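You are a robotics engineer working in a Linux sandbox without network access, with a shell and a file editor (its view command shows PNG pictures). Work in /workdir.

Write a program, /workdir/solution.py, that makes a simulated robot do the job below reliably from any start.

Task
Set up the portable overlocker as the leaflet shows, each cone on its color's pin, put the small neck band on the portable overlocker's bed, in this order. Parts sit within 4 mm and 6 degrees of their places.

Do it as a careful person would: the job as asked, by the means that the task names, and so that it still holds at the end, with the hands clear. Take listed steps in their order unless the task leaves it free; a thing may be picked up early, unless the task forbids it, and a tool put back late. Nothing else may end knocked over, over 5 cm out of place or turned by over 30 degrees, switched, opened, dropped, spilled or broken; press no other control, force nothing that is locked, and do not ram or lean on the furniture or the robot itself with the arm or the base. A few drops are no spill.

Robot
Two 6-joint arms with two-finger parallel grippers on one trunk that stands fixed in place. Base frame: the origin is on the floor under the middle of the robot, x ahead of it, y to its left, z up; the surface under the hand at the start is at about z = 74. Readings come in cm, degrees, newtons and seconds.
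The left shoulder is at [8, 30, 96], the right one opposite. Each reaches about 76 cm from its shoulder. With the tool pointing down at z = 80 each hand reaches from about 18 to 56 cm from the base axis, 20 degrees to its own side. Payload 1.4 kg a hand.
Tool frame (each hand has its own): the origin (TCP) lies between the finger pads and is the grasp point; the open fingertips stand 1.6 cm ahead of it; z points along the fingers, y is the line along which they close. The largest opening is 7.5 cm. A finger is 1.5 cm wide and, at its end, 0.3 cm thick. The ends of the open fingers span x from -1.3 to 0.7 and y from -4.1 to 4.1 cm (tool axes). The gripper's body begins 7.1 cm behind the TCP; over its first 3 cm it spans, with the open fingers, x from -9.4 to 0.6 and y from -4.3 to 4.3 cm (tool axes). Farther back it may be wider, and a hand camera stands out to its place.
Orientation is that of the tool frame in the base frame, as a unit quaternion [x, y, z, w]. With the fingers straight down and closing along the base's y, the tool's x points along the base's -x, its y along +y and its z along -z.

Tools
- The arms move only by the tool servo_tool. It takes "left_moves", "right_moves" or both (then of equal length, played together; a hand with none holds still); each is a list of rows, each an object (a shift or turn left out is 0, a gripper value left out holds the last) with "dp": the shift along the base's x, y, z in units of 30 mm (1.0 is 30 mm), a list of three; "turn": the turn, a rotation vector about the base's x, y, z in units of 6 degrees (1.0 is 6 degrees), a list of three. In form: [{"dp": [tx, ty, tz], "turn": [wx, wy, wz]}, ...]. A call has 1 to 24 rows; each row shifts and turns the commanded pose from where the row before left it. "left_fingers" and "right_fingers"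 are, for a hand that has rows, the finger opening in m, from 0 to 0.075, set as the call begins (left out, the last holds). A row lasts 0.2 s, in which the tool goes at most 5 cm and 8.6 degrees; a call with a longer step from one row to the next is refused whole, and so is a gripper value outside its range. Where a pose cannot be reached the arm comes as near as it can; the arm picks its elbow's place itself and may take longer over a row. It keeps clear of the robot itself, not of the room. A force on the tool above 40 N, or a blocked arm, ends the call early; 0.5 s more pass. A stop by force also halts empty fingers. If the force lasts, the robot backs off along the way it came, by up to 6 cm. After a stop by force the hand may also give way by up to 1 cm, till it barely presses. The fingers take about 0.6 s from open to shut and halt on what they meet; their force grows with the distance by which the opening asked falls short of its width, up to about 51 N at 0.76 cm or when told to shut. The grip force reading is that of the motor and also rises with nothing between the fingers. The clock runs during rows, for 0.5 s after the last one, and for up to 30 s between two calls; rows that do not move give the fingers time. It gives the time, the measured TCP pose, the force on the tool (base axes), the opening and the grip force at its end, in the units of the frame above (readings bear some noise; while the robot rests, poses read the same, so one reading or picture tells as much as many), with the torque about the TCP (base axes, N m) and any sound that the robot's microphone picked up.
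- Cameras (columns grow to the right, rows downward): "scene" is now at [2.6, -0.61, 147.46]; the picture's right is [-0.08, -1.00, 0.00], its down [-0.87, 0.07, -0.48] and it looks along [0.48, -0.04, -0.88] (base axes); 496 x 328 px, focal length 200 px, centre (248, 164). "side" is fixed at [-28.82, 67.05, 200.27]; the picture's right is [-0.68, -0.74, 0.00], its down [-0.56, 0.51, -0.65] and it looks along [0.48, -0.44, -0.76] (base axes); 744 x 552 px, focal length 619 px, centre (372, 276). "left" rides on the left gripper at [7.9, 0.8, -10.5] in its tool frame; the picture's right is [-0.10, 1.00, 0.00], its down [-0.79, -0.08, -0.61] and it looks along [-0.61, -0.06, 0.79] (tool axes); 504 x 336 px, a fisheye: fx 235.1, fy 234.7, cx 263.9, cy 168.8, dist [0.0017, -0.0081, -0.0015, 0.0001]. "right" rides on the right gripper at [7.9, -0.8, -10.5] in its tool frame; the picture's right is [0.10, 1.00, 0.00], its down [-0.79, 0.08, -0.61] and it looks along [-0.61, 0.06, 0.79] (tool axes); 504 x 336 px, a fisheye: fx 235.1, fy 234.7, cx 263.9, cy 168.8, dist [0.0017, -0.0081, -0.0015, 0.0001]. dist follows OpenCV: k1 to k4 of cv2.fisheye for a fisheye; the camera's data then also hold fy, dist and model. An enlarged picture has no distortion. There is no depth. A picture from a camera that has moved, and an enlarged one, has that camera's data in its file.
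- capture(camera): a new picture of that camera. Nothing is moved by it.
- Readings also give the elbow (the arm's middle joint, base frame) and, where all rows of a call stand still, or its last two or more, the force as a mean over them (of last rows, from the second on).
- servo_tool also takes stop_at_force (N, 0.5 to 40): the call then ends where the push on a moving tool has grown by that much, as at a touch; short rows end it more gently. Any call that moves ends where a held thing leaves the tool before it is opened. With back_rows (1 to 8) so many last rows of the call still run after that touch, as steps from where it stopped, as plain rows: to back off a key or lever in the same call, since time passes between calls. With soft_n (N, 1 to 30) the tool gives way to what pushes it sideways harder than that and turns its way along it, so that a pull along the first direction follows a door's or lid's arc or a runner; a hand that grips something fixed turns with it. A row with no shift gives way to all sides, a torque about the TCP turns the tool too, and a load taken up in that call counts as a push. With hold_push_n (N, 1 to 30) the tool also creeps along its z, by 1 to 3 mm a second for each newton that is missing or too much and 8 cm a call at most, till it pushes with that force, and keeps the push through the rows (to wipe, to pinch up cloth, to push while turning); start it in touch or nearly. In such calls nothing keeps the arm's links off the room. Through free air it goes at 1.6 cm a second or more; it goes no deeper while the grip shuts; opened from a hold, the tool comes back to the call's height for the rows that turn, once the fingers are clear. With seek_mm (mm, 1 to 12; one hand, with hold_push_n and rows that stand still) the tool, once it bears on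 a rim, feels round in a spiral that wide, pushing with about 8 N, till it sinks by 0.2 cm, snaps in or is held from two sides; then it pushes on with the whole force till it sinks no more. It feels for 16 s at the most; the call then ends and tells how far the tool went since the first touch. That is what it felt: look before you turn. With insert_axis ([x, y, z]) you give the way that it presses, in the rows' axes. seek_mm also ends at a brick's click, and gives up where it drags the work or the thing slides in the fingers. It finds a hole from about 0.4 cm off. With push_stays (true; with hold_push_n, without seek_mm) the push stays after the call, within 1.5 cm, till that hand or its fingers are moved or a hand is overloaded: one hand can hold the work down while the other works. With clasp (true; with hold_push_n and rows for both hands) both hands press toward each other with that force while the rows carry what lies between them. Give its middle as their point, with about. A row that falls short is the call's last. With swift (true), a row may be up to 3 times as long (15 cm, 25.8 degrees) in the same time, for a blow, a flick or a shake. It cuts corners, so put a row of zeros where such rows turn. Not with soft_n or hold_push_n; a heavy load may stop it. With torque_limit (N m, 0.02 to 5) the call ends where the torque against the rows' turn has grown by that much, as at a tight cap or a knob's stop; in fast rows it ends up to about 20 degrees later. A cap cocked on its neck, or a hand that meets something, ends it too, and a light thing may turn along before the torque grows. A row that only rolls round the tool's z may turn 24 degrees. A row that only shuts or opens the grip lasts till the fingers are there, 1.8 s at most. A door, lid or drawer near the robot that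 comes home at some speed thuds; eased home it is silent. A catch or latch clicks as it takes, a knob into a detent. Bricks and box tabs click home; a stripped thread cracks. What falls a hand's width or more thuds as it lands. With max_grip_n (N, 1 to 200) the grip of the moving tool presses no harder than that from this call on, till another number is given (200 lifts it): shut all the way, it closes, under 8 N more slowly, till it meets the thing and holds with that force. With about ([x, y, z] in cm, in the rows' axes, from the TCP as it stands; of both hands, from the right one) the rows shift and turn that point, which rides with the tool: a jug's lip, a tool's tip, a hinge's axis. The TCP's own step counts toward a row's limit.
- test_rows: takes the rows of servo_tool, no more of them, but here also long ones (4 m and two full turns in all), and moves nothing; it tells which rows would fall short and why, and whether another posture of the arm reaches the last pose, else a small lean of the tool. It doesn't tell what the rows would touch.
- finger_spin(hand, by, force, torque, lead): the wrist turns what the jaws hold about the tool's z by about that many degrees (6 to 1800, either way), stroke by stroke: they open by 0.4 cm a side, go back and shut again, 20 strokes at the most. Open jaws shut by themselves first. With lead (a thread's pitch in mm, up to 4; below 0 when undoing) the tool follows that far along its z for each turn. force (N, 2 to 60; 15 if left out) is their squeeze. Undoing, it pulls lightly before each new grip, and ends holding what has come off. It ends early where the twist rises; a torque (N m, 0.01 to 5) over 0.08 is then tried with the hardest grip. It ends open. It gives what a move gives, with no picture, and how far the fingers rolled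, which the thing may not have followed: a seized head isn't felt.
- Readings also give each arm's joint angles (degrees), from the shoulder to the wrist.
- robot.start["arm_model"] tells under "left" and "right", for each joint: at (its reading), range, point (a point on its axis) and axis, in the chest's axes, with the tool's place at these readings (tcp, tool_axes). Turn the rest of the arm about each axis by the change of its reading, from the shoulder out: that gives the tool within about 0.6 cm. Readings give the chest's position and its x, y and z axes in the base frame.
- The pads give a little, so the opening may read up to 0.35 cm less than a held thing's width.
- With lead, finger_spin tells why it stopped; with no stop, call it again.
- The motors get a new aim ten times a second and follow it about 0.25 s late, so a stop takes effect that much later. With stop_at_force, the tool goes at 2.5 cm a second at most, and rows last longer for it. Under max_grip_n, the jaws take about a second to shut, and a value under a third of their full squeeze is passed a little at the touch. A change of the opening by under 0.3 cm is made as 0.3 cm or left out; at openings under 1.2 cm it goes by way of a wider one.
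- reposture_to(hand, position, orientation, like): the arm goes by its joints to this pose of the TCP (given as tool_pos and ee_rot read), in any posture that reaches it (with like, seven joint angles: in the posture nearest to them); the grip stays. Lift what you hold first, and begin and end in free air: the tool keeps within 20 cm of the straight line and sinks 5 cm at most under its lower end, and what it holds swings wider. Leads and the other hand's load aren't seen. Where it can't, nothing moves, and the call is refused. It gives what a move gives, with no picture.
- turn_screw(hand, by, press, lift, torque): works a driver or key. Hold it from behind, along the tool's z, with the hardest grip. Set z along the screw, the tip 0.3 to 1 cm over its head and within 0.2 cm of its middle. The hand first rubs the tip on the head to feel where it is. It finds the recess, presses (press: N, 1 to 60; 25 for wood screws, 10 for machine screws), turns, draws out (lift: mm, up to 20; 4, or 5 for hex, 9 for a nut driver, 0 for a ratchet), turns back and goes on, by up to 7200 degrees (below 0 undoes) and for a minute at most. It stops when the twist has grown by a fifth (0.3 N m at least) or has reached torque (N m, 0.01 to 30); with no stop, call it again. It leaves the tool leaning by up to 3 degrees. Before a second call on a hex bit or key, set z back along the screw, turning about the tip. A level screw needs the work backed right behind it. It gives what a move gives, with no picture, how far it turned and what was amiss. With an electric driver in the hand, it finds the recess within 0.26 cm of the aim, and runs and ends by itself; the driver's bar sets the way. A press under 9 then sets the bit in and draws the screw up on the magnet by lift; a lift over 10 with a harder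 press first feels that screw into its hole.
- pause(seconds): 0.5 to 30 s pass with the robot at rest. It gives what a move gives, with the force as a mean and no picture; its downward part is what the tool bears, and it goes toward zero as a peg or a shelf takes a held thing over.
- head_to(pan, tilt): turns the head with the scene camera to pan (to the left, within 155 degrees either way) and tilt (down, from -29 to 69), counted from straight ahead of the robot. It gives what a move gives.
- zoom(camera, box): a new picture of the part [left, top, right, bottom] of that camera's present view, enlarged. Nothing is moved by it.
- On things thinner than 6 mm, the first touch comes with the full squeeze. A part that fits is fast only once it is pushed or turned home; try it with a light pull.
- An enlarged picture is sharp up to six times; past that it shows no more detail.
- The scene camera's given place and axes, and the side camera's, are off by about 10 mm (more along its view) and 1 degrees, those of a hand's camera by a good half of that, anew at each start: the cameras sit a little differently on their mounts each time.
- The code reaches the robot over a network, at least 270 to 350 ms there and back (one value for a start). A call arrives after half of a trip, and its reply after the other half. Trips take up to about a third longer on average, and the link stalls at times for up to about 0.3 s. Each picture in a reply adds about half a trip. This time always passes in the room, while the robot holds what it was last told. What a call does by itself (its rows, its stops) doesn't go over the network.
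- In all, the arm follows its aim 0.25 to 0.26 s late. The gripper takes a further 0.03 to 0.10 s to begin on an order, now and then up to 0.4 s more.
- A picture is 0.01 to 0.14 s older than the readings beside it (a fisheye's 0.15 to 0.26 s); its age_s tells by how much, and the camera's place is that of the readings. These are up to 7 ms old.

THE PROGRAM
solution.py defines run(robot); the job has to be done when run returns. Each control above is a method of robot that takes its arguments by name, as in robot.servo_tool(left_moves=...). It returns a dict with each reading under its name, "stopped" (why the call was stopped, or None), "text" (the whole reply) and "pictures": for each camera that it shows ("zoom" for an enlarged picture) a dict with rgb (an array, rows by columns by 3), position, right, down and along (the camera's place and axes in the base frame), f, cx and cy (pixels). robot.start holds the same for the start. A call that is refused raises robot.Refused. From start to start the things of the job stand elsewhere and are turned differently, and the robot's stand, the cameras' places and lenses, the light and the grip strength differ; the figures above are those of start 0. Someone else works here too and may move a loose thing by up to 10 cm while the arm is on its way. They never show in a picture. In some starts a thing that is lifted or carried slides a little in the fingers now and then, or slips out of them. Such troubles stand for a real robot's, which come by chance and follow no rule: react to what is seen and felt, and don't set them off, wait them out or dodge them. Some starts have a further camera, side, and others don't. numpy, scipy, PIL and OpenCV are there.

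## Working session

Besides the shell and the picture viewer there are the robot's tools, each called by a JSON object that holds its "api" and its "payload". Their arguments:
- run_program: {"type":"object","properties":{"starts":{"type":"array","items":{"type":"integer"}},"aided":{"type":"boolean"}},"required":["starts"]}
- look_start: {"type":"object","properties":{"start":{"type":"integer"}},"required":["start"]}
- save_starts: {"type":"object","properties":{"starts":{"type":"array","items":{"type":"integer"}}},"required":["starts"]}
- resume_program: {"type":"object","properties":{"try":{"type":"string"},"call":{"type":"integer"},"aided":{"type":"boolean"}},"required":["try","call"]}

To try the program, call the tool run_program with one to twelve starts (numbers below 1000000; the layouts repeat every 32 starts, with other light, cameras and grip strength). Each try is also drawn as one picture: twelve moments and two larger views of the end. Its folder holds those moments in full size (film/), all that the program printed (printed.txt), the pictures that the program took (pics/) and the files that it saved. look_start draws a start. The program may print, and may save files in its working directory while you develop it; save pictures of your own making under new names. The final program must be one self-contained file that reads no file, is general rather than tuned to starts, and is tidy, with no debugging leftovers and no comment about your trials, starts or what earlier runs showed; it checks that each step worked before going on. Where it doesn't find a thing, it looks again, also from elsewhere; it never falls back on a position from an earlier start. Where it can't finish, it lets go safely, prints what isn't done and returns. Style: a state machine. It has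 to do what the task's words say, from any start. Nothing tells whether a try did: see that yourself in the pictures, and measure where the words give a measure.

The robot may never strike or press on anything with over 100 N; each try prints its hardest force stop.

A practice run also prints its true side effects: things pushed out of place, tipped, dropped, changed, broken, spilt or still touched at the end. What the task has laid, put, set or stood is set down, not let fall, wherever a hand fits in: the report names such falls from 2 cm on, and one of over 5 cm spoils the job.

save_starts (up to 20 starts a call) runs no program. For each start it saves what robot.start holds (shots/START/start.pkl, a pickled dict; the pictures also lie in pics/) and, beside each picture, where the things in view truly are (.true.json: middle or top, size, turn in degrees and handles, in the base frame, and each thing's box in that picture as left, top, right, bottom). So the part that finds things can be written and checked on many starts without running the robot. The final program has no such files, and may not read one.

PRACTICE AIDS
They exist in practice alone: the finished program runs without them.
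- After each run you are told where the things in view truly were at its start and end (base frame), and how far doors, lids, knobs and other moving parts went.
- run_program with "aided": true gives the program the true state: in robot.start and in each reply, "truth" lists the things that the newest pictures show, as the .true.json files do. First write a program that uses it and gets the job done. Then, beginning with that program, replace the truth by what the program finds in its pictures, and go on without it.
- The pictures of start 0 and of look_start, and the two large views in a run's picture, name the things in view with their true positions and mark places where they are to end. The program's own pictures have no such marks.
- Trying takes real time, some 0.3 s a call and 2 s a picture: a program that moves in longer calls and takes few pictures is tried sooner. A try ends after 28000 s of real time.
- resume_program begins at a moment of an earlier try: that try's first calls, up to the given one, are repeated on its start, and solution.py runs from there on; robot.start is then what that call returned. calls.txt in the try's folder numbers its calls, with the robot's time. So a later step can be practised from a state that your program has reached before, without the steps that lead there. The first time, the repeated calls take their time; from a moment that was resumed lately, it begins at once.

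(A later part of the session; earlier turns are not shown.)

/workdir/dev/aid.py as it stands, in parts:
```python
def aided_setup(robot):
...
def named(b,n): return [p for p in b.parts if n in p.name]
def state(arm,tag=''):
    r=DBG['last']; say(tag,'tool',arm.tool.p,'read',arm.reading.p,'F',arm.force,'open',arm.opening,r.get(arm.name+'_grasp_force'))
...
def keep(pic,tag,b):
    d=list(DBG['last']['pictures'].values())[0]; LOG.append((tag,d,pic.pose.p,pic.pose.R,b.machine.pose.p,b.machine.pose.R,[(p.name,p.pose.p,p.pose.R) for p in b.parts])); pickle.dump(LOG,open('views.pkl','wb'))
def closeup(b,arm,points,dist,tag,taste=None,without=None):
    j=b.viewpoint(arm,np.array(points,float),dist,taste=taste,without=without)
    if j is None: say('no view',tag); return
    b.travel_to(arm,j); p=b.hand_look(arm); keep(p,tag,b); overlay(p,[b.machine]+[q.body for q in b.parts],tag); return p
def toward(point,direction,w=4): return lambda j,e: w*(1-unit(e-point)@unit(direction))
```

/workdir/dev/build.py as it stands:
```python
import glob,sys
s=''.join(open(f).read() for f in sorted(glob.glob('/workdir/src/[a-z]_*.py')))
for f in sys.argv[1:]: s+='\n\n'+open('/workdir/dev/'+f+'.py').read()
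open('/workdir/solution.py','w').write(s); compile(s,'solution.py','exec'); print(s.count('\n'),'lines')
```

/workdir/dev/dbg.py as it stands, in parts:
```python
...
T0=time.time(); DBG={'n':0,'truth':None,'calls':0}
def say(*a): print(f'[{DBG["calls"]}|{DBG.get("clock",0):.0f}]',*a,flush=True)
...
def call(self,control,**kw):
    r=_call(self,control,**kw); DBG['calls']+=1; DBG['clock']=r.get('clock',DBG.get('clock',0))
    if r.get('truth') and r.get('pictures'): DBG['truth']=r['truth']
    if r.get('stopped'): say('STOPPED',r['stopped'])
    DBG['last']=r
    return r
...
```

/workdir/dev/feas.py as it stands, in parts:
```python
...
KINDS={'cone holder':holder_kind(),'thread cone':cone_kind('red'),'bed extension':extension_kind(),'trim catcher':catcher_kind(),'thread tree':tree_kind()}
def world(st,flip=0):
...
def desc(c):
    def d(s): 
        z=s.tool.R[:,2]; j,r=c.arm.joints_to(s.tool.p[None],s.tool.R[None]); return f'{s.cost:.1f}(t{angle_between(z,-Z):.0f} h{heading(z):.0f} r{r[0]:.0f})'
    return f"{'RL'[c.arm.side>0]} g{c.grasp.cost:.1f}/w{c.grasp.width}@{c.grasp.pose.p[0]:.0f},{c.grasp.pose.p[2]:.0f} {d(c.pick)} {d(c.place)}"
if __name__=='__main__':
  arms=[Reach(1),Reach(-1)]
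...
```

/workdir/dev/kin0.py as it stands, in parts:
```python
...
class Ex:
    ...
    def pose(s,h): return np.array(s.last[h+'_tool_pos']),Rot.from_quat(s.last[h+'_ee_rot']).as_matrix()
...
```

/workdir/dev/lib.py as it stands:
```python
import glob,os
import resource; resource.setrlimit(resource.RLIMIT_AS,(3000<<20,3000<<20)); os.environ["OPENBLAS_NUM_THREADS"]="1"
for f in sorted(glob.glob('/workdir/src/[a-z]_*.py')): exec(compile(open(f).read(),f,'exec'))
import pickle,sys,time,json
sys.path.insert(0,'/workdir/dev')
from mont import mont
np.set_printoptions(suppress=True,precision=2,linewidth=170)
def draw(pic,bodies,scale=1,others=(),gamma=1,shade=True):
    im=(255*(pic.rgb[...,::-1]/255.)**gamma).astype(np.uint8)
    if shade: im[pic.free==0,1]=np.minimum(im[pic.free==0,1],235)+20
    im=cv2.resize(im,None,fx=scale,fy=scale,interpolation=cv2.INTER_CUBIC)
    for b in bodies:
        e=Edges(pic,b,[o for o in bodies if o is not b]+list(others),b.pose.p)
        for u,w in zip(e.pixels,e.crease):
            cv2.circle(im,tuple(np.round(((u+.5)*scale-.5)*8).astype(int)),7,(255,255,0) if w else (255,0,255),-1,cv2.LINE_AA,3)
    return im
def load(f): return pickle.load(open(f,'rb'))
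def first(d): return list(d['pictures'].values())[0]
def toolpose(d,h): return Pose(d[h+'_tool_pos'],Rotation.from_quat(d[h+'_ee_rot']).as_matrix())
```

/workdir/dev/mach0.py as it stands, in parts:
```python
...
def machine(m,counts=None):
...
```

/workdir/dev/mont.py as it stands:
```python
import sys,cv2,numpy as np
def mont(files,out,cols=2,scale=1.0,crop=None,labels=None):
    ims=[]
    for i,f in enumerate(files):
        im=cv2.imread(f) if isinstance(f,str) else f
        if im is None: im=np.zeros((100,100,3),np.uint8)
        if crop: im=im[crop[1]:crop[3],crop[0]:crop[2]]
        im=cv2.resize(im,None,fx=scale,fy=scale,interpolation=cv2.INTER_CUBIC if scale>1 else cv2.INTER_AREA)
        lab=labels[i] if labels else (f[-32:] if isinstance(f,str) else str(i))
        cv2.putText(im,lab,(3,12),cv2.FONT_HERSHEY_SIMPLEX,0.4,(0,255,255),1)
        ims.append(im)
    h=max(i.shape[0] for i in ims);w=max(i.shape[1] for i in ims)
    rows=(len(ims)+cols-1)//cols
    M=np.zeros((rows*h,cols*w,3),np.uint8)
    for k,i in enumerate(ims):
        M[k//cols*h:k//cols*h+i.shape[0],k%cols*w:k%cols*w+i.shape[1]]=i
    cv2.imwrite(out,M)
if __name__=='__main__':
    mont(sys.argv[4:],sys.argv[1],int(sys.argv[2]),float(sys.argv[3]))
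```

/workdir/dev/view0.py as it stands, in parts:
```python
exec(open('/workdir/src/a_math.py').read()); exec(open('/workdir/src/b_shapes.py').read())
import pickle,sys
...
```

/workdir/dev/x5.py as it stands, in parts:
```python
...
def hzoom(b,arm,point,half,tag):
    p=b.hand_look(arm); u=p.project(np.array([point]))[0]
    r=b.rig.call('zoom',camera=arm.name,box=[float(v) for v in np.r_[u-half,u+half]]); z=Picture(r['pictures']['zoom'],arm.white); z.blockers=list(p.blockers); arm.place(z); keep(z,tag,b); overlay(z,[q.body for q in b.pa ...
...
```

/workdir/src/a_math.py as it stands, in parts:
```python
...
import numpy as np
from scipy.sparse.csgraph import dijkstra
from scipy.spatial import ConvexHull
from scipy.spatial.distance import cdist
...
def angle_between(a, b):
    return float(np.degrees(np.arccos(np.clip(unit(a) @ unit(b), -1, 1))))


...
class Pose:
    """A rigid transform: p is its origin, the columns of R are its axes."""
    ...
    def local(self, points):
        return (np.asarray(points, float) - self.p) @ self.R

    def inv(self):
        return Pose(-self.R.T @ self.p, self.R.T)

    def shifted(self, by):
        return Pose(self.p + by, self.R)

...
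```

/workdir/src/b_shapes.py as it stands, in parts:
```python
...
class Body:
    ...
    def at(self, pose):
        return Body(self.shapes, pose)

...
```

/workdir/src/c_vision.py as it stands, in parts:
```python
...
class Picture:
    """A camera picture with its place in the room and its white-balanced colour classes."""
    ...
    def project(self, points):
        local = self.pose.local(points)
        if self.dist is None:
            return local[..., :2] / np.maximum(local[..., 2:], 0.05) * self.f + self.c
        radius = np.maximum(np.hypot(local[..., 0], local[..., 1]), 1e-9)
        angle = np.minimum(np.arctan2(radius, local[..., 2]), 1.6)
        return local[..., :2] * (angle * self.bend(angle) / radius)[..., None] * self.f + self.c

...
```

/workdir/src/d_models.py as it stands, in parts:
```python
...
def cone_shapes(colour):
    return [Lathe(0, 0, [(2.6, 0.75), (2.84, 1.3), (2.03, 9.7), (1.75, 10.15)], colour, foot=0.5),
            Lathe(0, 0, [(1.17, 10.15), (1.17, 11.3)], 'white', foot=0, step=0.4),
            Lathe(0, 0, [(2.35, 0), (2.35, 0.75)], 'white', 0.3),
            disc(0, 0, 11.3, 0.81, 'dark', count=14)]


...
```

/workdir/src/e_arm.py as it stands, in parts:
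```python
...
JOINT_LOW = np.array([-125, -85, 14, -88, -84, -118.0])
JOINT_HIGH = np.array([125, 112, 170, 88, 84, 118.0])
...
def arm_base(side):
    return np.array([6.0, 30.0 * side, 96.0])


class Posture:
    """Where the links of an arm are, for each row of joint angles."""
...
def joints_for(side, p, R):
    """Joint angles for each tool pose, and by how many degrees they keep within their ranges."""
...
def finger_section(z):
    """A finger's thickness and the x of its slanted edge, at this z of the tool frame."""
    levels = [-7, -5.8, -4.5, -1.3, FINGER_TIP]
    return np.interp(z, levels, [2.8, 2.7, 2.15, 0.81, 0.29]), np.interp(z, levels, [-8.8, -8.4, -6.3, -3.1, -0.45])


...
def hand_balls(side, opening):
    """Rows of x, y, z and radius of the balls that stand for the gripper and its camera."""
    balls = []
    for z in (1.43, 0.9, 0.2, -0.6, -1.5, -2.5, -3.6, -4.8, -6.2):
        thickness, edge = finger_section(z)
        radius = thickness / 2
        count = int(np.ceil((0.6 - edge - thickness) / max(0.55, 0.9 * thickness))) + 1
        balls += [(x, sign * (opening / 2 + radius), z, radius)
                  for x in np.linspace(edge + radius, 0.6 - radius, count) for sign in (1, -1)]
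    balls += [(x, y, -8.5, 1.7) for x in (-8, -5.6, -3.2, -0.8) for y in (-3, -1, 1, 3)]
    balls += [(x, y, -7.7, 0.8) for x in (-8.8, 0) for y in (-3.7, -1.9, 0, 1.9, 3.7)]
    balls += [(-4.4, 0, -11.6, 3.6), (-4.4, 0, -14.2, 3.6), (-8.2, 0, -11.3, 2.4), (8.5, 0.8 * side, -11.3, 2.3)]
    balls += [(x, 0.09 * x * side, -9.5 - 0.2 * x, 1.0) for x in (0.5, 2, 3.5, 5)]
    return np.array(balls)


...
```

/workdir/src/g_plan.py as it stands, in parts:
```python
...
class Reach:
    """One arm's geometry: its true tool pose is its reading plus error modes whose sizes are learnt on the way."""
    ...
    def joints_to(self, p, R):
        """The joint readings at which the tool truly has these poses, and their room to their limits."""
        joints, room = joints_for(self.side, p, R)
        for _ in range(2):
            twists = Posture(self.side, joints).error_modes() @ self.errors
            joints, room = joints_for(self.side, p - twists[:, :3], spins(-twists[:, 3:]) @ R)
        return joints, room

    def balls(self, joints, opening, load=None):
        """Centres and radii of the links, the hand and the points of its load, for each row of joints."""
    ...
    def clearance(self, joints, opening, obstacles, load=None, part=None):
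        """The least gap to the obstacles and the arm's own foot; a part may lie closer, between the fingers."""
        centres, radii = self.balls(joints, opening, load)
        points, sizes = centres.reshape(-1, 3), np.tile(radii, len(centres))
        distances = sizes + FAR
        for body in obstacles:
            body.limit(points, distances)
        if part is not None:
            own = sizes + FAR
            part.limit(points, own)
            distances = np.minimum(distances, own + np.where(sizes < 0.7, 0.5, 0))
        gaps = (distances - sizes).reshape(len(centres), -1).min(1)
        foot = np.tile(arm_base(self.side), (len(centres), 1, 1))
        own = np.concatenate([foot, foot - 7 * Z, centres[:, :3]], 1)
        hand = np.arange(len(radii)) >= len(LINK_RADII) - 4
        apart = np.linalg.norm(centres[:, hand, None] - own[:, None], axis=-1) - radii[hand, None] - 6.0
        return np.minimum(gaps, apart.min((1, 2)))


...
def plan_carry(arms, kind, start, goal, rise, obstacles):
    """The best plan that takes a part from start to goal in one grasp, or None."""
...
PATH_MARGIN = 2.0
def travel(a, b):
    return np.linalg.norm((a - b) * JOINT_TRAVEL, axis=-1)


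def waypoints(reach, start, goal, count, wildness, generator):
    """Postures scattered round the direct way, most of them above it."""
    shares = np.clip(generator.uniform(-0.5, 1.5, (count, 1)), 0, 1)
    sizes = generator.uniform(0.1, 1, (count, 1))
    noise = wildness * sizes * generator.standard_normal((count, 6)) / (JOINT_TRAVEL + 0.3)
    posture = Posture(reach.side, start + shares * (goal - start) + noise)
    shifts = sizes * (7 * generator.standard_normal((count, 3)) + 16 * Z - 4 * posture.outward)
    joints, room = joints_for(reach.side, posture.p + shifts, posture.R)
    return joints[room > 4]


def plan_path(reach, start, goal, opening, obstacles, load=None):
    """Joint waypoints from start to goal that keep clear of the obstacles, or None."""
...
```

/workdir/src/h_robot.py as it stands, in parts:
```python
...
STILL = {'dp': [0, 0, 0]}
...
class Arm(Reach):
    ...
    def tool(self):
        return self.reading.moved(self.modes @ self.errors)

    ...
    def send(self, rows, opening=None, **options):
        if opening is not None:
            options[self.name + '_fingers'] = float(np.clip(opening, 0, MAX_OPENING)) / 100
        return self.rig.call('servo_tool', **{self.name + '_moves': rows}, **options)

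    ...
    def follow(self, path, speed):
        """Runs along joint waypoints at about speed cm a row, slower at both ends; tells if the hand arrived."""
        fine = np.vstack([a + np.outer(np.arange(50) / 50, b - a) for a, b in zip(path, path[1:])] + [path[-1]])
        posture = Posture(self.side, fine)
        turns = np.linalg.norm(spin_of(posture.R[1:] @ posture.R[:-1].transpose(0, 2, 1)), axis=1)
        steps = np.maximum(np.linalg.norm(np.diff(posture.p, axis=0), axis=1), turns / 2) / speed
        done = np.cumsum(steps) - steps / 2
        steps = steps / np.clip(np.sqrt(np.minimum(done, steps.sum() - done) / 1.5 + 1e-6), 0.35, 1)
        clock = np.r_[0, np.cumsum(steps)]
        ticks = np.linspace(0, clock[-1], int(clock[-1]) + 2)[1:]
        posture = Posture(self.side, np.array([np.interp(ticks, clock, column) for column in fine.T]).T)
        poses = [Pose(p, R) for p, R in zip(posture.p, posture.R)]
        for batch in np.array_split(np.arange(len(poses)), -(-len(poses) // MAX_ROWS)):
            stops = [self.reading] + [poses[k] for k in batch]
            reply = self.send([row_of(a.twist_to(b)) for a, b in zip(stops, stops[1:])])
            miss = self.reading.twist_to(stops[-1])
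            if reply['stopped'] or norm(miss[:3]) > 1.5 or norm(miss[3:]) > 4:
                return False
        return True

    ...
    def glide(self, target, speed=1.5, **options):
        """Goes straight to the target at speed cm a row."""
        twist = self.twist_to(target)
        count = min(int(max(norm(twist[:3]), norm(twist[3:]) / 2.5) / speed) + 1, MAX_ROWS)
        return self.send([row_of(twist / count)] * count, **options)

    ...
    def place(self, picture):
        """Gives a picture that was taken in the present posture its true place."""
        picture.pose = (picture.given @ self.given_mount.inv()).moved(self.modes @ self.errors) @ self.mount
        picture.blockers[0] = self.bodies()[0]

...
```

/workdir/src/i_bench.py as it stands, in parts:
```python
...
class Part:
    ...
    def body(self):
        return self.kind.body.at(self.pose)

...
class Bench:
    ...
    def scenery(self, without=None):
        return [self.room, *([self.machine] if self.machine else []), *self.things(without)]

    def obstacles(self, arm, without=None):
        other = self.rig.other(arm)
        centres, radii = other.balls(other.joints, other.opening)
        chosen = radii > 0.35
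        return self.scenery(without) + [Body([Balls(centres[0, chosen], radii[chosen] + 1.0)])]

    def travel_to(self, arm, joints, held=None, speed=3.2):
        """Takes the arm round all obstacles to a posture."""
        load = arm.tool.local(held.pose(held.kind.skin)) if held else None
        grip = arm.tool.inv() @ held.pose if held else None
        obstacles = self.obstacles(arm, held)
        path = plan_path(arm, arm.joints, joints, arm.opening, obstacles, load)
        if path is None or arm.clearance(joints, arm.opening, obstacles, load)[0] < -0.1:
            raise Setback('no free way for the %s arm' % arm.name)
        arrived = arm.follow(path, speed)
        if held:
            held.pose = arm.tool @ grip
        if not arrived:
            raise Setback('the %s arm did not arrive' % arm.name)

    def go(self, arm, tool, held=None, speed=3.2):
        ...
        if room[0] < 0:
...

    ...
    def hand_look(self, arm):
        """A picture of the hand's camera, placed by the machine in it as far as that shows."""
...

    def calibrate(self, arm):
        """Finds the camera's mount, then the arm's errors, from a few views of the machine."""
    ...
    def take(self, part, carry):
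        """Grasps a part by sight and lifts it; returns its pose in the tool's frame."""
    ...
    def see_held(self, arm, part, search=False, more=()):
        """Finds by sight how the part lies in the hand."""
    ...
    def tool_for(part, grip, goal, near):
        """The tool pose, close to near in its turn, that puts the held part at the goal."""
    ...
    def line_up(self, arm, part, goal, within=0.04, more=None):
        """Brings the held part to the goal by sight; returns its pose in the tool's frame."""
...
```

```bash
cd /workdir; grep -v "^\[.*learn\|mount" runs/009_start0/printed.txt | head -24 | cut -c1-200; ls runs/009_start0/*.jpg | tr '\n' ' '; python dev/mont.py tmp/m.png 2 0.75 runs/009_start0/*underz.jpg runs/009_start0/o0092*.jpg runs/009_start0/o0102*.jpg runs/009_start0/o0111*.jpg
```

```text
[14|21] scene 0.8638599995519892 [-1.37 -0.91 -0.61 -0.33  0.68  0.23]
[37|79] refit cone holder q0.91 at [-8.24 10.53  0.79] d [-0.04  0.03 -0.01 -0.03  0.53  0.  ] err [-0.02  0.03 -0.01] tilt 0.5/0 yaw 90.0/90.0
[39|81] refit cone holder q0.77 at [-8.26 10.55  0.79] d [-0.02  0.01 -0.    0.16  0.04 -0.  ] err [-0.05  0.04 -0.01] tilt 0.6/0 yaw 90.0/90.0
[43|87] refit cone holder q0.56 at [-8.24 10.6   3.65] d [-0.02  0.02  0.04  0.08  0.18 -0.  ] err [-0.02 -0.    0.05] tilt 0.8/0 yaw 90.1/91.0
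[43|87] taken tool [34.17 24.34 80.07] read [34.29 24.44 79.59] F [ 0.3  0.4 -1.9] open 3.27 None
[45|89] refit cone holder q0.53 at [-8.24 10.61  3.67] d [ 0.    0.01  0.01  0.07  0.07 -0.  ] err [-0.02  0.    0.07] tilt 0.9/0 yaw 90.1/91.0
[47|92] refit cone holder q0.44 at [ 5.21  0.06 13.43] d [-0.   -0.01  0.07  0.04  0.52 -0.  ] err [-0.06 -0.04  0.03] tilt 0.8/1 yaw 80.1/81.0
[51|96] refit cone holder q0.44 at [ 5.37 -0.08 11.77] d [-0.03  0.04 -0.06 -0.07  0.13 -0.  ] err [-0.04  0.02 -0.03] tilt 0.3/2 yaw 80.2/81.0
[55|100] refit cone holder q0.42 at [ 5.01  0.06 11.68] d [ 0.   -0.02 -0.02 -0.05  0.17  0.  ] err [-0.08  0.05 -0.02] tilt 0.2/1 yaw 80.1/81.0
[58|102] refit cone holder q0.48 at [ 5.22 -0.04 11.88] d [-0.02  0.01 -0.   -0.    0.12 -0.  ] err [ 0.02  0.07 -0.02] tilt 0.1/2 yaw 80.1/81.0
[59|108] STOPPED stopped in row 20 (left hand): the force on the tool changed by as much as was asked; the commanded pose now lies on the row's line, as far along as the tool got
[59|108] down tool [47.61 13.83 79.91] read [47.74 14.16 79.41] F [ 0.5 -1.3  1.2] open 3.28 11.9
[59|108] [5.18 0.06 3.49]
[60|108] refit cone holder q0.47 at [ 5.19 -0.02  3.48] d [ 0.05 -0.01  0.    0.31  0.75 -0.  ] err [ 0.02 -0.03 -0.02] tilt 1.0/0 yaw 80.0/81.0
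|
[62|110] refit cone holder q0.42 at [ 5.24 -0.03  3.44] d [ 0.05 -0.02 -0.04  0.34  0.26 -0.  ] err [ 0.08 -0.05 -0.06] tilt 1.4/0 yaw 80.0/81.0
[64|113] refit cone holder q0.66 at [ 5.21 -0.    3.5 ] d [-0.03  0.03  0.06 -0.02 -0.35 -0.  ] err [ 0.03 -0.02  0.  ] tilt 1.1/0 yaw 80.0/81.0
[67|118] refit green cone q0.70 at [13.19 18.58  0.94] d [-0.11  0.08  0.19  0.06 -0.01 -0.  ] err [-0.11  0.07  0.19] tilt 0.1/0 yaw -167.0/-168.0
[71|122] refit green cone q0.65 at [13.21 18.57  0.96] d [ 0.02 -0.01  0.03  0.1  -0.27 -0.  ] err [-0.12  0.05  0.21] tilt 0.3/0 yaw -167.0/-168.0
[76|129] refit green cone q0.59 at [13.09 18.68  3.41] d [ 0.06  0.01  0.11 -0.07 -0.76 -0.  ] err [-0.17  0.07  0.26] tilt 0.7/0 yaw -167.0/-168.0
[76|129] taken tool [55.34 32.29 85.82] read [55.52 32.19 85.43] F [ 0.4  0.8 -2.7] open 4.5 None
[78|134] refit green cone q0.53 at [-2.01 -9.41 38.94] d [ 0.16 -0.13 -0.14  0.84  0.13  0.35] err [ 0.13 -0.01  0.03] tilt 64.9/64 yaw 135.0/133.0
[86|150] refit green cone q0.54 at [-1.96 -9.44 38.88] d [ 0.05 -0.02 -0.05  0.77  0.1   0.36] err [ 0.25 -0.08  0.05] tilt 64.1/64 yaw 134.4/133.0
[88|154] refit green cone q0.45 at [ 5.06 -0.13 13.77] d [-0.18 -0.12  0.18 -0.35  1.06 -0.01] err [-0.07  0.01  0.12] tilt 0.8/1 yaw 168.7/168.0
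runs/009_start0/o0037_holder0.jpg runs/009_start0/o0039_holder0.jpg runs/009_start0/o0043_holder0.jpg runs/009_start0/o0045_holder0.jpg runs/009_start0/o0047_holder0.jpg runs/009_start0/o0051_holder0.jpg runs/009_start0/o0055_holder0.jpg runs/009_start0/o0058_holder0.jpg runs/009_start0/o0060_holder0.jpg runs/009_start0/o0062_holder0.jpg runs/009_start0/o0064_holder0.jpg runs/009_start0/o0067_cone0.jpg runs/009_start0/o0071_cone0.jpg runs/009_start0/o0076_cone0.jpg runs/009_start0/o0078_cone0.jpg runs/009_start0/o0081_under.jpg runs/009_start0/o0083_underz.jpg runs/009_start0/o0086_cone0.jpg runs/009_start0/o0088_cone0.jpg runs/009_start0/o0092_cone0.jpg runs/009_start0/o0094_cone0.jpg runs/009_start0/o0096_cone0.jpg runs/009_start0/o0098_cone0.jpg runs/009_start0/o0102_tree0.jpg runs/009_start0/o0106_tree0.jpg runs/009_start0/o0111_tree0.jpg 
```

View /workdir/tmp/m.png

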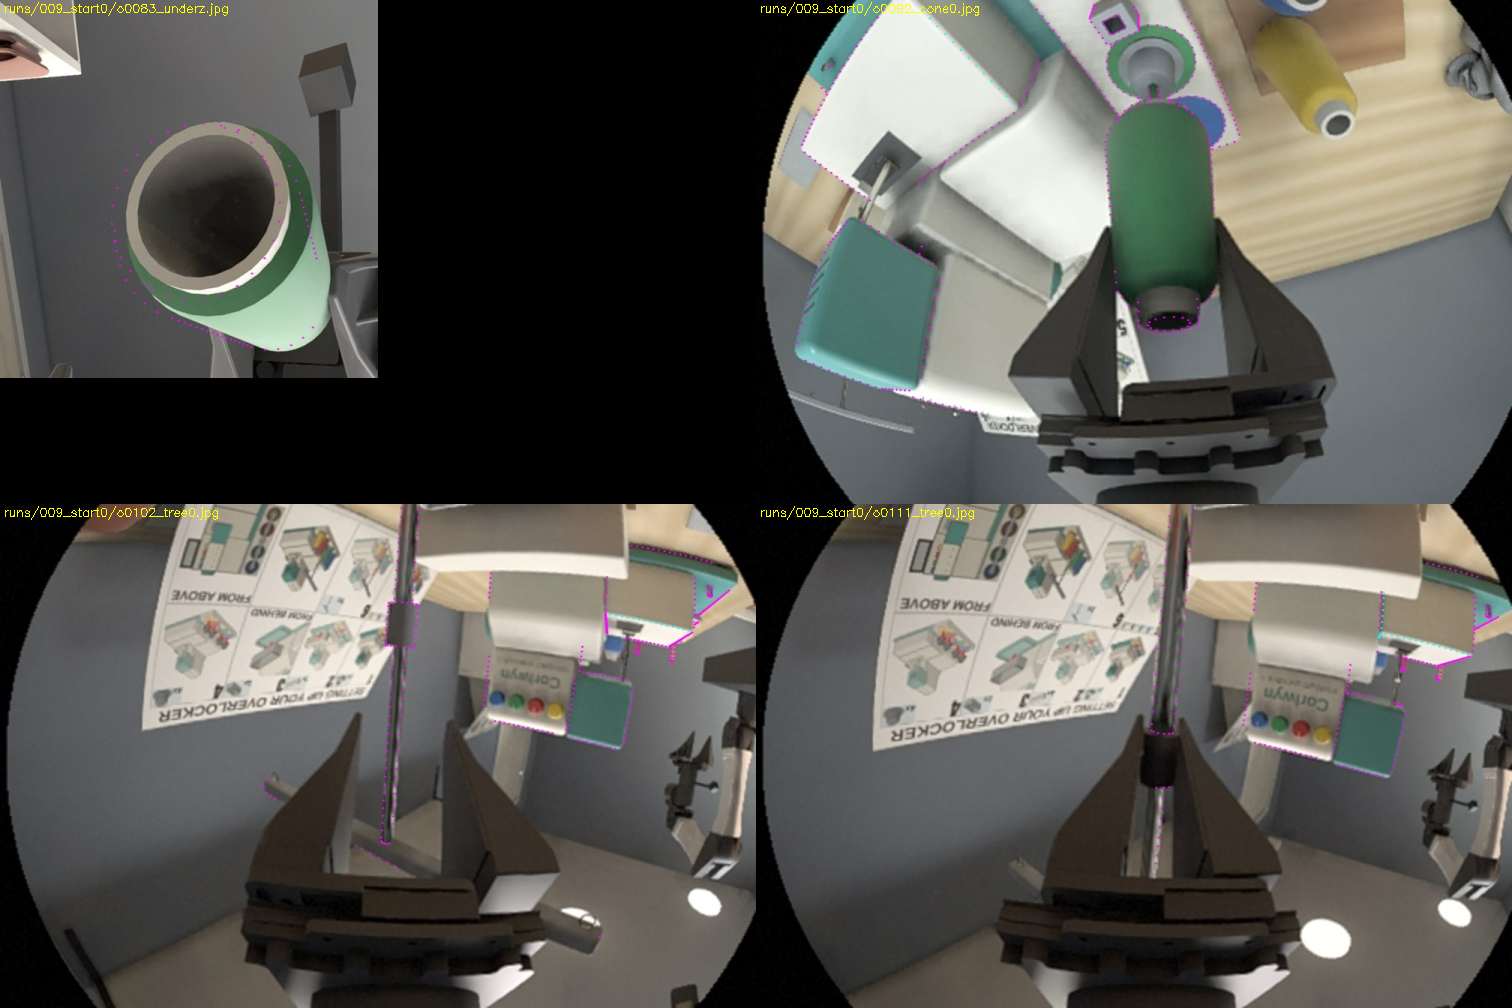

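```bash
cd /workdir; python - <<'E'
s=open('src/e_arm.py').read()
s=s.replace("    balls += [(x, y, -8.5, 1.7)","    balls += [(finger_section(z)[1] + 0.3, sign * (opening / 2 + 0.3), z, 0.3)\n              for z in np.arange(-7, -0.5, 0.7) for sign in (1, -1)]\n    balls += [(x, y, -8.5, 1.7)")
open('src/e_arm.py','w').write(s)
s=open('src/d_models.py').read()
s=s.replace("[(2.6, 0.75), (2.84, 1.3), (2.03, 9.7), (1.75, 10.15)]","[(2.6, 0.85), (2.84, 1.45), (2.03, 9.85), (1.75, 10.25)]").replace("(1.17, 10.15), (1.17, 11.3)","(1.17, 10.25), (1.17, 11.3)").replace("(2.35, 0), (2.35, 0.75)","(2.35, 0), (2.35, 0.85)")
open('src/d_models.py','w').write(s)
s=open('dev/x5.py').read()
s=s[:s.index('def run')]
open('dev/dbg.py','a').write(s)
E
cat > dev/x6.py <<'E'
def run(robot):
    b=aided_setup(robot); L,R=b.rig.arms; M=b.machine.pose
    for arm in (L,R):
        b.calibrate(arm); b.travel_to(arm,b.park[arm.name])
    part=named(b,'tree')[0]; blk=b.clutter.pop(); g=M@Pose((0,0,3.5))
    part.kind.grasps=[x for x in part.kind.grasps if x.width==1.45]; part.kind.lift=6
    c=plan_carry([R],part.kind,part.pose,g,4.5,b.scenery(part)); say(c.cost,c.grasp.pose.p,c.grasp.width)
    grip=b.take(part,c); state(R,'taken'); b.clutter.append(blk)
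    b.go(R,b.tool_for(part,grip,M@Pose((0,0,9)),c.place.tool),part); grip=b.see_held(R,part)
    for d in([-1,1,.3],[0,1,.6]):
        closeup(b,L,[M((0,0,z)) for z in(7,8.5)],(14,22),'foot',toward(M((0,0,8)),d,12)); hzoom(b,L,M((0,0,8.5)),45,'footz')
    def observe():
        p=b.hand_look(L); u=p.project(M([(0,0,8.5)]))[0]
        r=b.rig.call('zoom',camera='left',box=[float(v) for v in np.r_[u-60,u+60]]); z=Picture(r['pictures']['zoom'],L.white); z.blockers=list(p.blockers); L.place(z); keep(z,'obs',b)
        return [p,z]
    for k in range(4):
        grip=b.line_up(R,part,g.shifted(3.8*Z),.06,observe)
        r=R.glide(b.tool_for(part,grip,g.shifted(-.2*Z),R.tool),.4,stop_at_force=5); part.pose=R.tool@grip; state(R,'down'); say(M.local(part.pose.p))
        grip=b.see_held(R,part,more=observe())
        if M.local(part.pose.p)[2]<6: break
        if k>=2:
            r=R.send([STILL]*3,hold_push_n=6,seek_mm=4,insert_axis=[0,0,-1]); state(R,'seek'); say(r.get('the right tool went since the first touch')); part.pose=R.tool@grip; grip=b.see_held(R,part,more=observe())
            if M.local(part.pose.p)[2]<6: break
        R.glide(R.tool.shifted(.8*Z)); part.pose=R.tool@grip
    say('time',time.time()-T0)
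E
python dev/build.py dbg aid x6
```

```text
1573 lines
```

{"api": "run_program", "payload": {"starts": [0], "aided": true}}

```text
start 0: the program crashed; ended at 92 s after 43 calls; force stops 0; side effects: ps tree is still touched; picture: runs/010_start0/film.png
truly, at the start (base frame, cm): cone holder middle [27.5, 32.8, 76.5], turned 90.0 degrees; thread cone middle [51.5, 24.0, 80.4], turned 90.0 degrees; cone holder middle [27.5, 24.2, 76.5], turned 90.0 degrees; thread cone middle [42.5, 33.0, 80.4], turned 90.0 degrees; cone holder middle [25.2, 41.8, 75.7], turned 60.0 degrees; thread cone middle [56.0, 32.2, 80.4], turned -167.0 degrees; cone holder middle [34.5, 24.2, 76.5], turned 90.0 degrees; thread cone middle [42.5, 24.0, 80.4], turned 90.0 degrees; thread tree middle [52.1, -41.1, 89.0], turned 4.0 degrees; bed extension middle [51.0, -26.2, 78.4], turned -86.0 degrees; trim catcher middle [51.6, -34.4, 76.8], turned 4.0 degrees; small neck band middle [31.5, -29.3, 74.2], its own corners [[28.0, -37.2, 74.1], [34.6, -37.3, 74.1], [34.9, -37.2, 74.2], [28.3, -37.2, 74.3]], 55% lying open; portable overlocker's bed top [31.7, -3.3, 83.5], turned 0.0 degrees; cone board middle [40.0, 28.5, 75.1], turned -90.0 degrees; fittings board middle [51.5, -33.4, 76.0], turned -86.0 degrees; grey cardigan middle [54.5, 50.9, 76.8], its own corners (two of the hem, then the upper outer ends) [[55.3, 58.3, 74.3], [61.5, 43.0, 74.3], [54.4, 45.4, 74.5], [48.8, 51.1, 74.2]], the middle of its top edge [60.3, 53.6, 74.2], 16% lying open
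truly, at the end (base frame, cm): cone holder middle [27.5, 32.8, 76.5], turned 90.0 degrees; thread cone middle [51.5, 24.0, 80.4], turned 90.0 degrees; cone holder middle [27.5, 24.2, 76.5], turned 90.0 degrees; thread cone middle [42.5, 33.0, 80.4], turned 90.0 degrees; cone holder middle [25.2, 41.8, 75.7], turned 60.0 degrees; thread cone middle [56.0, 32.2, 80.4], turned -167.0 degrees; cone holder middle [34.5, 24.2, 76.5], turned 90.0 degrees; thread cone middle [42.5, 24.0, 80.4], turned 90.0 degrees; thread tree middle [52.3, -41.0, 94.6], turned 4.0 degrees; bed extension middle [51.0, -26.2, 78.4], turned -86.0 degrees; trim catcher middle [51.6, -34.4, 76.8], turned 4.0 degrees; small neck band middle [31.5, -29.3, 74.2], its own corners [[28.0, -37.2, 74.1], [34.6, -37.3, 74.1], [34.9, -37.2, 74.2], [28.3, -37.2, 74.3]], 55% lying open; portable overlocker's bed top [31.7, -3.3, 83.5], turned 0.0 degrees; fittings board middle [51.5, -33.4, 76.0], turned -86.0 degrees; orange shorts middle [52.5, -54.5, 78.2], its own corners (two of the hem, then the upper outer ends) [[47.7, -51.7, 74.1], [51.1, -60.1, 74.1], [56.3, -56.9, 74.4], [56.2, -52.0, 74.1]], the middle of its top edge [59.9, -52.5, 74.2], 19% lying open; overlocker leaflet middle [79.8, -24.5, 87.3], turned -89.0 degrees
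[14|21] scene 0.8639216508626472 [-1.37 -0.91 -0.61 -0.33  0.68  0.23]
[17|28] mount left q0.99 [ 0.95 -0.41 -0.96  0.12  0.32 -0.06]
[17|28] learn left q0.88 n422 [-0.06 -0.02  0.52  0.26 -3.15  1.21]
[19|32] mount left q1.00 [ 0.94 -0.39 -0.95  0.17  0.37 -0.01]
[19|32] learn left q0.86 n428 [-0.16 -0.24 -0.   -0.45 -0.14 -0.13]
[21|35] mount left q0.93 [ 0.97 -0.41 -0.94  0.08  0.24 -0.04]
[21|35] learn left q0.91 n447 [-0.17 -0.18 -0.09  0.   -0.03 -0.17]
[27|52] mount right q0.86 [ 0.26 -0.45 -0.82 -0.05  0.12  0.25]
[27|52] learn right q0.79 n246 [-0.11  0.77  0.56  1.25 -3.73  3.86]
[29|58] mount right q0.99 [ 0.23 -0.47 -0.85 -0.08  0.25  0.19]
[31|63] mount right q0.89 [ 0.26 -0.46 -0.85 -0.03  0.12  0.21]
[34|74] 3.271024735009692 [-0.29 -0.35 14.53] 1.45
[37|83] learn right q0.70 n150 [-0.23 -0.12 -0.02 -0.2  -0.53 -0.21]
[37|83] refit thread tree q0.63 at [  9.53 -54.78   0.84] d [ 0.13  0.02  0.04 -0.78 -0.02  0.48] err [0.13 0.22 0.04] tilt 0.8/1 yaw 4.5/4.0
[39|85] refit thread tree q0.68 at [  9.57 -54.79   0.87] d [ 0.04 -0.01  0.03 -0.27 -0.47  0.01] err [0.05 0.17 0.06] tilt 1.2/2 yaw 4.5/4.0
[43|91] refit thread tree q0.71 at [  9.78 -54.68   6.48] d [ 0.19 -0.   -0.03 -0.04 -0.53  0.  ] err [-0.02  0.23  0.08] tilt 1.2/2 yaw 4.6/4.0
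[43|91] taken tool [ 51.99 -41.17  94.98] read [ 52.35 -40.87  94.45] F [-0.2  0.6 -2.9] open 1.41 None
Traceback (most recent call last):
  File "solution.py", line 1557, in run
    b.go(R,b.tool_for(part,grip,M@Pose((0,0,9)),c.place.tool),part); grip=b.see_held(R,part)
    ~~~~^^^^^^^^^^^^^^^^^^^^^^^^^^^^^^^^^^^^^^^^^^^^^^^^^^^^^^^^^^^
  File "solution.py", line 1337, in go
    self.travel_to(arm, joints[0], held, speed)
    ~~~~~~~~~~~~~~^^^^^^^^^^^^^^^^^^^^^^^^^^^^^
  File "solution.py", line 1326, in travel_to
    raise Setback('no free way for the %s arm' % arm.name)
<run_path>.Setback: no free way for the right arm
```

```bash
cd /workdir; cat > tmp/t.py <<'E'
src=open('/workdir/dev/feas.py').read(); exec(src[:src.index("if __name__")])
M,parts,fixed=world(0); R=Reach(-1); k=KINDS['thread tree']; k.grasps=[x for x in k.grasps if x.width==1.45]; k.lift=6
i=[i for i,p in enumerate(parts) if 'tree' in p[0]][0]
obs=fixed+[KINDS[p[0]].body.at(p[1]) for j,p in enumerate(parts) if j!=i]
c=plan_carry([R],k,parts[i][1],M@Pose((0,0,3.5)),4.5,obs); print(desc(c))
load_=c.grasp.pose.local(k.skin)
for t in(c.pick.tool.shifted(6*Z),c.place.tool.shifted(5.5*Z)):
    j,r=R.joints_to(t.p[None],t.R[None]); print(j,r,[R.clearance(j,1.4,[o],load_).round(1)[0] for o in obs]); 
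a,b=[R.joints_to(t.p[None],t.R[None])[0][0] for t in(c.pick.tool.shifted(6*Z),c.place.tool.shifted(5.5*Z))]
print(c.pick.tool.inv()@parts[i][1] .__class__ if 0 else '',plan_path(R,a,b,1.4,obs,load_))
print(R.clearance(a+np.outer(np.linspace(0,1,20),b-a),1.4,obs,load_))
E
python tmp/t.py
```

```text
R g0.0/w1.45@-0,15 2.7(t70 h54 r15) 1.1(t70 h50 r59)
[[-31.34  36.23  78.73  52.47 -69.49 -76.6 ]] [14.51] [np.float64(2.8), np.float64(3.0), np.float64(3.0), np.float64(3.0), np.float64(3.0), np.float64(3.0), np.float64(3.0), np.float64(3.0), np.float64(3.0), np.float64(3.0), np.float64(3.0), np.float64(3.0), np.float64(3.0), np.float64(3.0), np.float64(3.0), np.float64(3.0)]
[[ 49.97  23.49 104.43 -17.93  -0.03  -0.01]] [65.04] [np.float64(3.0), np.float64(3.0), np.float64(3.0), np.float64(3.0), np.float64(3.0), np.float64(2.3), np.float64(3.0), np.float64(3.0), np.float64(3.0), np.float64(3.0), np.float64(3.0), np.float64(3.0), np.float64(3.0), np.float64(3.0), np.float64(3.0), np.float64(3.0)]
 None
[ 2.8   2.01  1.07  0.91  0.59  0.61 -1.32 -2.69 -0.15  2.67  0.2  -1.56 -3.92 -4.1  -3.55 -3.42 -4.51 -2.49  0.87  2.3 ]
```

```bash
cd /workdir; python - <<'E'
s=open('src/g_plan.py').read()
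a=s.index('def waypoints(')
s=s[:a]+'''class Course:
    """The search for joint waypoints from start to goal that keep clear of the obstacles."""

    def __init__(self, reach, start, goal, opening, obstacles, load):
        self.side, self.ends, self.margin = reach.side, np.array([start, goal]), PATH_MARGIN
        self.clearance = lambda joints: reach.clearance(joints, opening, obstacles, load)
        self.end_gaps = self.clearance(self.ends)

    def free_share(self, a, b):
        """How much of the way from a to b is clear; near the ends less room has to do."""
        count = int(travel(a, b)) + 1
        joints = a + np.outer(np.arange(1, count + 1) / count, b - a)
        needed = (self.end_gaps + 0.12 * travel(joints[:, None], self.ends)).min(1) - 0.15
        blocked = self.clearance(joints) < np.minimum(needed, self.margin)
        return blocked.argmax() / count if blocked.any() else 1.0

    def passable(self, a, b):
        return self.free_share(a, b) == 1

    def arches(self):
        """Ways that go up, across and down, the shortest first."""
        ends, paths = Posture(self.side, self.ends), []
        for rise, back, level in product((4, 8, 13, 19, 26, 34), (0, 8), (0, 1)):
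            heights = rise + level * (ends.p[:, 2].max() - ends.p[:, 2])
            shifts = np.outer(heights, Z) - back * ends.outward
            (low, low_room), (high, room) = (joints_for(self.side, ends.p + k * shifts, ends.R) for k in (0.4, 1))
            if min(*low_room, *room) > 3:
                paths.append(np.array([self.ends[0], low[0], high[0], high[1], low[1], self.ends[1]]))
        return sorted(paths, key=lambda path: travel(path[1:], path[:-1]).sum())

    def grown(self, generator, tries):
        """A way where two random trees from the ends meet, or None."""
        wide = np.array([35, 45, 45, 50, 35, 30])
        low, high = np.maximum(self.ends.min(0) - wide, JOINT_LOW + 4), np.minimum(self.ends.max(0) + wide, JOINT_HIGH - 4)
        low[2] = max(low[2], 32)
        trees = [[[end]] for end in self.ends]
        for turn in range(tries):
            target, joined = generator.uniform(low, high), []
            for tree in trees[::1 if turn % 2 else -1]:
                branch = tree[travel(np.array([path[-1] for path in tree]), target).argmin()]
                share = self.free_share(branch[-1], target)
                target = branch[-1] + (1 if share == 1 else 0.7 * share) * (target - branch[-1])
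                if travel(branch[-1], target) < 1 and share < 1:
                    break
                tree.append(branch + [target])
                joined.append(share == 1)
            if joined[1:] == [True]:
                return trees[0][-1] + trees[1][-1][-2::-1]
        return None

    def shortened(self, path, generator, tries):
        path = list(path)
        for _ in range(tries):
            if len(path) > 2:
                i, j = np.sort(generator.choice(len(path) - 1, 2, replace=False))
                a, b = (path[k] + np.clip(generator.uniform(-0.5, 1.5), 0, 1) * (path[k + 1] - path[k]) for k in (i, j))
                if self.passable(a, b):
                    path = path[:i + 1] + [a, b] + path[j + 1:]
                    path = path[:1] + [q for p, q in zip(path, path[1:]) if travel(p, q) > 1e-6]
        return path

    def find(self):
        for path in [self.ends, *self.arches()]:
            if all(self.passable(path[k], path[k + 1]) for k in np.argsort(-travel(path[1:], path[:-1]))):
                return list(path)
        generator = np.random.default_rng(0)
        for self.margin in (PATH_MARGIN, PATH_MARGIN / 2):
            path = self.grown(generator, 700)
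            if path is not None:
                return self.shortened(path, generator, 40)
        return None
'''
s=s.replace('''        centres, radii = self.balls(joints, opening, load)
        points, sizes''','''        centres, radii = self.balls(joints, opening, load)
        posture = Posture(self.side, joints)
        points, sizes''')
s=s.replace('''        return np.minimum(gaps, apart.min((1, 2)))''','''        radius = ((posture.wrist - arm_base(self.side)) * posture.outward).sum(1)
        return np.min([gaps, apart.min((1, 2)), radius - 9], axis=0)''')
open('src/g_plan.py','w').write(s)
s=open('src/a_math.py').read()
s=s.replace("from scipy.sparse.csgraph import dijkstra\n","")
open('src/a_math.py','w').write(s)
s=open('src/i_bench.py').read()
s=s.replace('''        obstacles = self.obstacles(arm, held)
        path = plan_path(arm, arm.joints, joints, arm.opening, obstacles, load)
        if path is None or arm.clearance(joints, arm.opening, obstacles, load)[0] < -0.1:''','''        course = Course(arm, arm.joints, joints, arm.opening, self.obstacles(arm, held), load)
        path = course.find() if course.end_gaps[1] > -0.1 else None
        if path is None:''')
open('src/i_bench.py','w').write(s)
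E
cat >> tmp/t.py <<'E'
t0=time.time(); C=Course(R,a,b,1.4,obs,load_); print(np.array(C.find()),time.time()-t0)
for s in range(3):
    t0=time.time(); g=np.random.default_rng(s); p=C.grown(g,700); t1=time.time(); p=np.array(C.shortened(p,g,40)); print(len(p),travel(p[1:],p[:-1]).sum(),t1-t0,time.time()-t1)
E
sed -i '/plan_path/d;/^for t in(c.pick/,+1d' tmp/t.py; python tmp/t.py
```

```text
R g0.0/w1.45@-0,15 2.7(t70 h54 r15) 1.1(t70 h50 r59)
[ 2.8   2.01  1.07  0.91  0.59  0.61 -1.32 -2.69 -0.15  2.67  0.2  -1.56 -3.92 -4.1  -3.55 -3.42 -4.51 -2.49  0.87  2.3 ]
[[-31.34  36.23  78.73  52.47 -69.49 -76.6 ]
 [ 14.8   25.07  81.81   0.03 -24.18 -26.03]
 [ 43.92  19.89  89.23 -27.12   1.61   2.51]
 [ 45.62  20.66  92.77 -25.32   1.52   2.25]
 [ 46.2   20.95  94.09 -24.6    1.44   2.1 ]
 [ 49.01  22.81 101.69 -19.74   0.4    0.59]
 [ 49.97  23.49 104.43 -17.93  -0.03  -0.01]] 0.4118988513946533
7 79.54979484530692 0.018808364868164062 0.25527286529541016
5 91.3508363629068 0.03281664848327637 0.302168607711792
4 87.00026849679354 0.18421506881713867 0.2900431156158447
```

```bash
cd /workdir; python - <<'E'
s=open('src/h_robot.py').read()
s=s.replace('''        steps = steps / np.clip(np.sqrt(np.minimum(done, steps.sum() - done) / 1.5 + 1e-6), 0.35, 1)
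''','''        legs = np.diff(posture.p[::50], axis=0)
        bends = [done[50 * k] for k in range(1, len(legs)) if angle_between(legs[k - 1], legs[k]) > 40]
        steps = steps / np.clip(np.sqrt(np.abs(done[:, None] - [0, *bends, steps.sum()]).min(1) / 1.5), 0.35, 1)
''').replace("slower at both ends;","slower at ends and bends;")
open('src/h_robot.py','w').write(s)
E
python dev/build.py dbg aid x6
```

```text
1601 lines
```

{"api": "run_program", "payload": {"starts": [0], "aided": true}}

```text
start 0: the program ran to its end; ended at 134 s after 79 calls; force stops 0; side effects: ps tree is still touched; picture: runs/011_start0/film.png
truly, at the start (base frame, cm): cone holder middle [27.5, 32.8, 76.5], turned 90.0 degrees; thread cone middle [51.5, 24.0, 80.4], turned 90.0 degrees; cone holder middle [27.5, 24.2, 76.5], turned 90.0 degrees; thread cone middle [42.5, 33.0, 80.4], turned 90.0 degrees; cone holder middle [25.2, 41.8, 75.7], turned 60.0 degrees; thread cone middle [56.0, 32.2, 80.4], turned -167.0 degrees; cone holder middle [34.5, 24.2, 76.5], turned 90.0 degrees; thread cone middle [42.5, 24.0, 80.4], turned 90.0 degrees; thread tree middle [52.1, -41.1, 89.0], turned 4.0 degrees; bed extension middle [51.0, -26.2, 78.4], turned -86.0 degrees; trim catcher middle [51.6, -34.4, 76.8], turned 4.0 degrees; small neck band middle [31.5, -29.3, 74.2], its own corners [[28.0, -37.2, 74.1], [34.6, -37.3, 74.1], [34.9, -37.2, 74.2], [28.3, -37.2, 74.3]], 55% lying open; portable overlocker's bed top [31.7, -3.3, 83.5], turned 0.0 degrees; cone board middle [40.0, 28.5, 75.1], turned -90.0 degrees; fittings board middle [51.5, -33.4, 76.0], turned -86.0 degrees; grey cardigan middle [54.5, 50.9, 76.8], its own corners (two of the hem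, then the upper outer ends) [[55.3, 58.3, 74.3], [61.5, 43.0, 74.3], [54.4, 45.4, 74.5], [48.8, 51.1, 74.2]], the middle of its top edge [60.3, 53.6, 74.2], 16% lying open
truly, at the end (base frame, cm): cone holder middle [27.5, 32.8, 76.5], turned 90.0 degrees; thread cone middle [51.5, 24.0, 80.4], turned 90.0 degrees; cone holder middle [27.5, 24.2, 76.5], turned 90.0 degrees; thread cone middle [42.5, 33.0, 80.4], turned 90.0 degrees; cone holder middle [25.2, 41.8, 75.7], turned 60.0 degrees; thread cone middle [56.0, 32.2, 80.4], turned -167.0 degrees; cone holder middle [34.5, 24.2, 76.5], turned 90.0 degrees; thread cone middle [42.5, 24.0, 80.4], turned 90.0 degrees; thread tree middle [42.8, 13.8, 91.7], turned 0.0 degrees; bed extension middle [51.0, -26.2, 78.4], turned -86.0 degrees; trim catcher middle [51.6, -34.4, 76.8], turned 4.0 degrees; small neck band middle [31.5, -29.3, 74.2], its own corners [[28.0, -37.2, 74.1], [34.6, -37.3, 74.1], [34.9, -37.2, 74.2], [28.3, -37.2, 74.3]], 55% lying open; portable overlocker's bed top [31.7, -3.3, 83.5], turned 0.0 degrees; portable overlocker middle [43.5, -0.5, 86.7], turned 0.0 degrees; cone board middle [40.0, 28.5, 75.1], turned -90.0 degrees; grey cardigan middle [54.5, 50.9, 76.8], its own corners (two of the hem, then the upper outer ends) [[55.3, 58.3, 74.3], [61.5, 43.0, 74.3], [54.4, 45.4, 74.5], [48.8, 51.1, 74.2]], the middle of its top edge [60.3, 53.6, 74.2], 16% lying open
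08  0.    0.47  0.21 -3.19  1.21]
[19|31] mount left q0.99 [ 0.94 -0.38 -0.95  0.18  0.37  0.  ]
[19|31] learn left q0.86 n428 [-0.17 -0.25  0.02 -0.39 -0.13 -0.14]
[21|35] mount left q0.95 [ 0.97 -0.42 -0.96  0.07  0.26 -0.08]
[27|52] mount right q0.85 [ 0.26 -0.45 -0.82 -0.05  0.13  0.24]
[27|52] learn right q0.78 n243 [-0.28  0.84  0.54  1.32 -3.79  3.87]
[29|58] mount right q1.00 [ 0.25 -0.48 -0.87 -0.06  0.19  0.13]
[31|63] mount right q0.86 [ 0.27 -0.46 -0.85  0.    0.12  0.19]
[34|74] 3.270557756475676 [-0.29 -0.35 14.53] 1.45
[38|84] learn right q0.66 n139 [-0.13 -0.14 -0.04 -0.36 -0.46 -0.19]
[38|84] refit thread tree q0.54 at [  9.6  -54.84   0.89] d [ 0.2  -0.04  0.09 -1.06 -0.05  0.51] err [0.18 0.22 0.09] tilt 1.1/1 yaw 4.5/4.0
[40|86] refit thread tree q0.66 at [  9.61 -54.83   0.87] d [ 0.02  0.01 -0.03 -0.17 -0.32  0.01] err [0.12 0.17 0.06] tilt 1.3/2 yaw 4.5/4.0
[46|94] refit thread tree q0.68 at [  9.73 -54.87   6.39] d [ 0.18  0.01 -0.02 -0.02 -0.57  0.01] err [0.04 0.31 0.08] tilt 1.7/2 yaw 4.6/4.0
[46|94] taken tool [ 51.97 -41.18  94.87] read [ 52.26 -40.91  94.33] F [ 1.2 -0.8 -1.6] open 1.41 None
[49|104] learn right q0.00 n0 [0. 0. 0. 0. 0. 0.]
[49|104] refit thread tree q0.75 at [0.47 0.19 9.72] d [-0.05  0.11 -0.1   0.32  0.35  0.01] err [-0.11  0.45  0.22] tilt 1.2/1 yaw -0.9/-1.0
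[61|116] learn right q0.00 n0 [0. 0. 0. 0. 0. 0.]
[61|116] refit thread tree q0.64 at [ 0.18 -0.16  9.58] d [-0.3  -0.36 -0.14 -0.79  0.66  0.09] err [-0.15  0.19  0.18] tilt 0.2/1 yaw -0.8/-1.0
[67|122] refit thread tree q0.70 at [ 0.04 -0.07  7.28] d [ 0.01 -0.1   0.01 -0.24 -0.17  0.1 ] err [-0.2   0.17  0.18] tilt 0.2/1 yaw 0.0/0.0
[71|125] refit thread tree q0.71 at [ 0.04 -0.09  7.3 ] d [ 0.02 -0.06  0.01 -0.08 -0.09  0.11] err [-0.1   0.05  0.2 ] tilt 0.2/1 yaw 0.4/0.0
[75|128] refit thread tree q0.67 at [-0.02  0.03  7.28] d [-0.03  0.05 -0.02  0.23  0.08  0.1 ] err [-0.15  0.13  0.18] tilt 0.1/1 yaw 0.4/0.0
[76|132] STOPPED stopped in row 10 (right hand): the force on the tool changed by as much as was asked; the commanded pose now lies on the row's line, as far along as the tool got
[76|132] down tool [42.44 13.79 92.16] read [43.06 13.34 91.09] F [-0.5 -1.3  0.7] open 1.43 40.1
[76|132] [0.01 0.36 3.62]
[79|132] learn right q0.81 n45 [ 0.18 -0.22 -0.16 -0.41  0.11 -0.26]
[79|132] refit thread tree q0.72 at [0.09 0.02 3.45] d [-0.07 -0.02 -0.01 -0.16  0.32 -0.  ] err [ 0.04 -0.06 -0.05] tilt 0.2/1 yaw 0.2/0.0
[79|132] time 80.11997556686401
```

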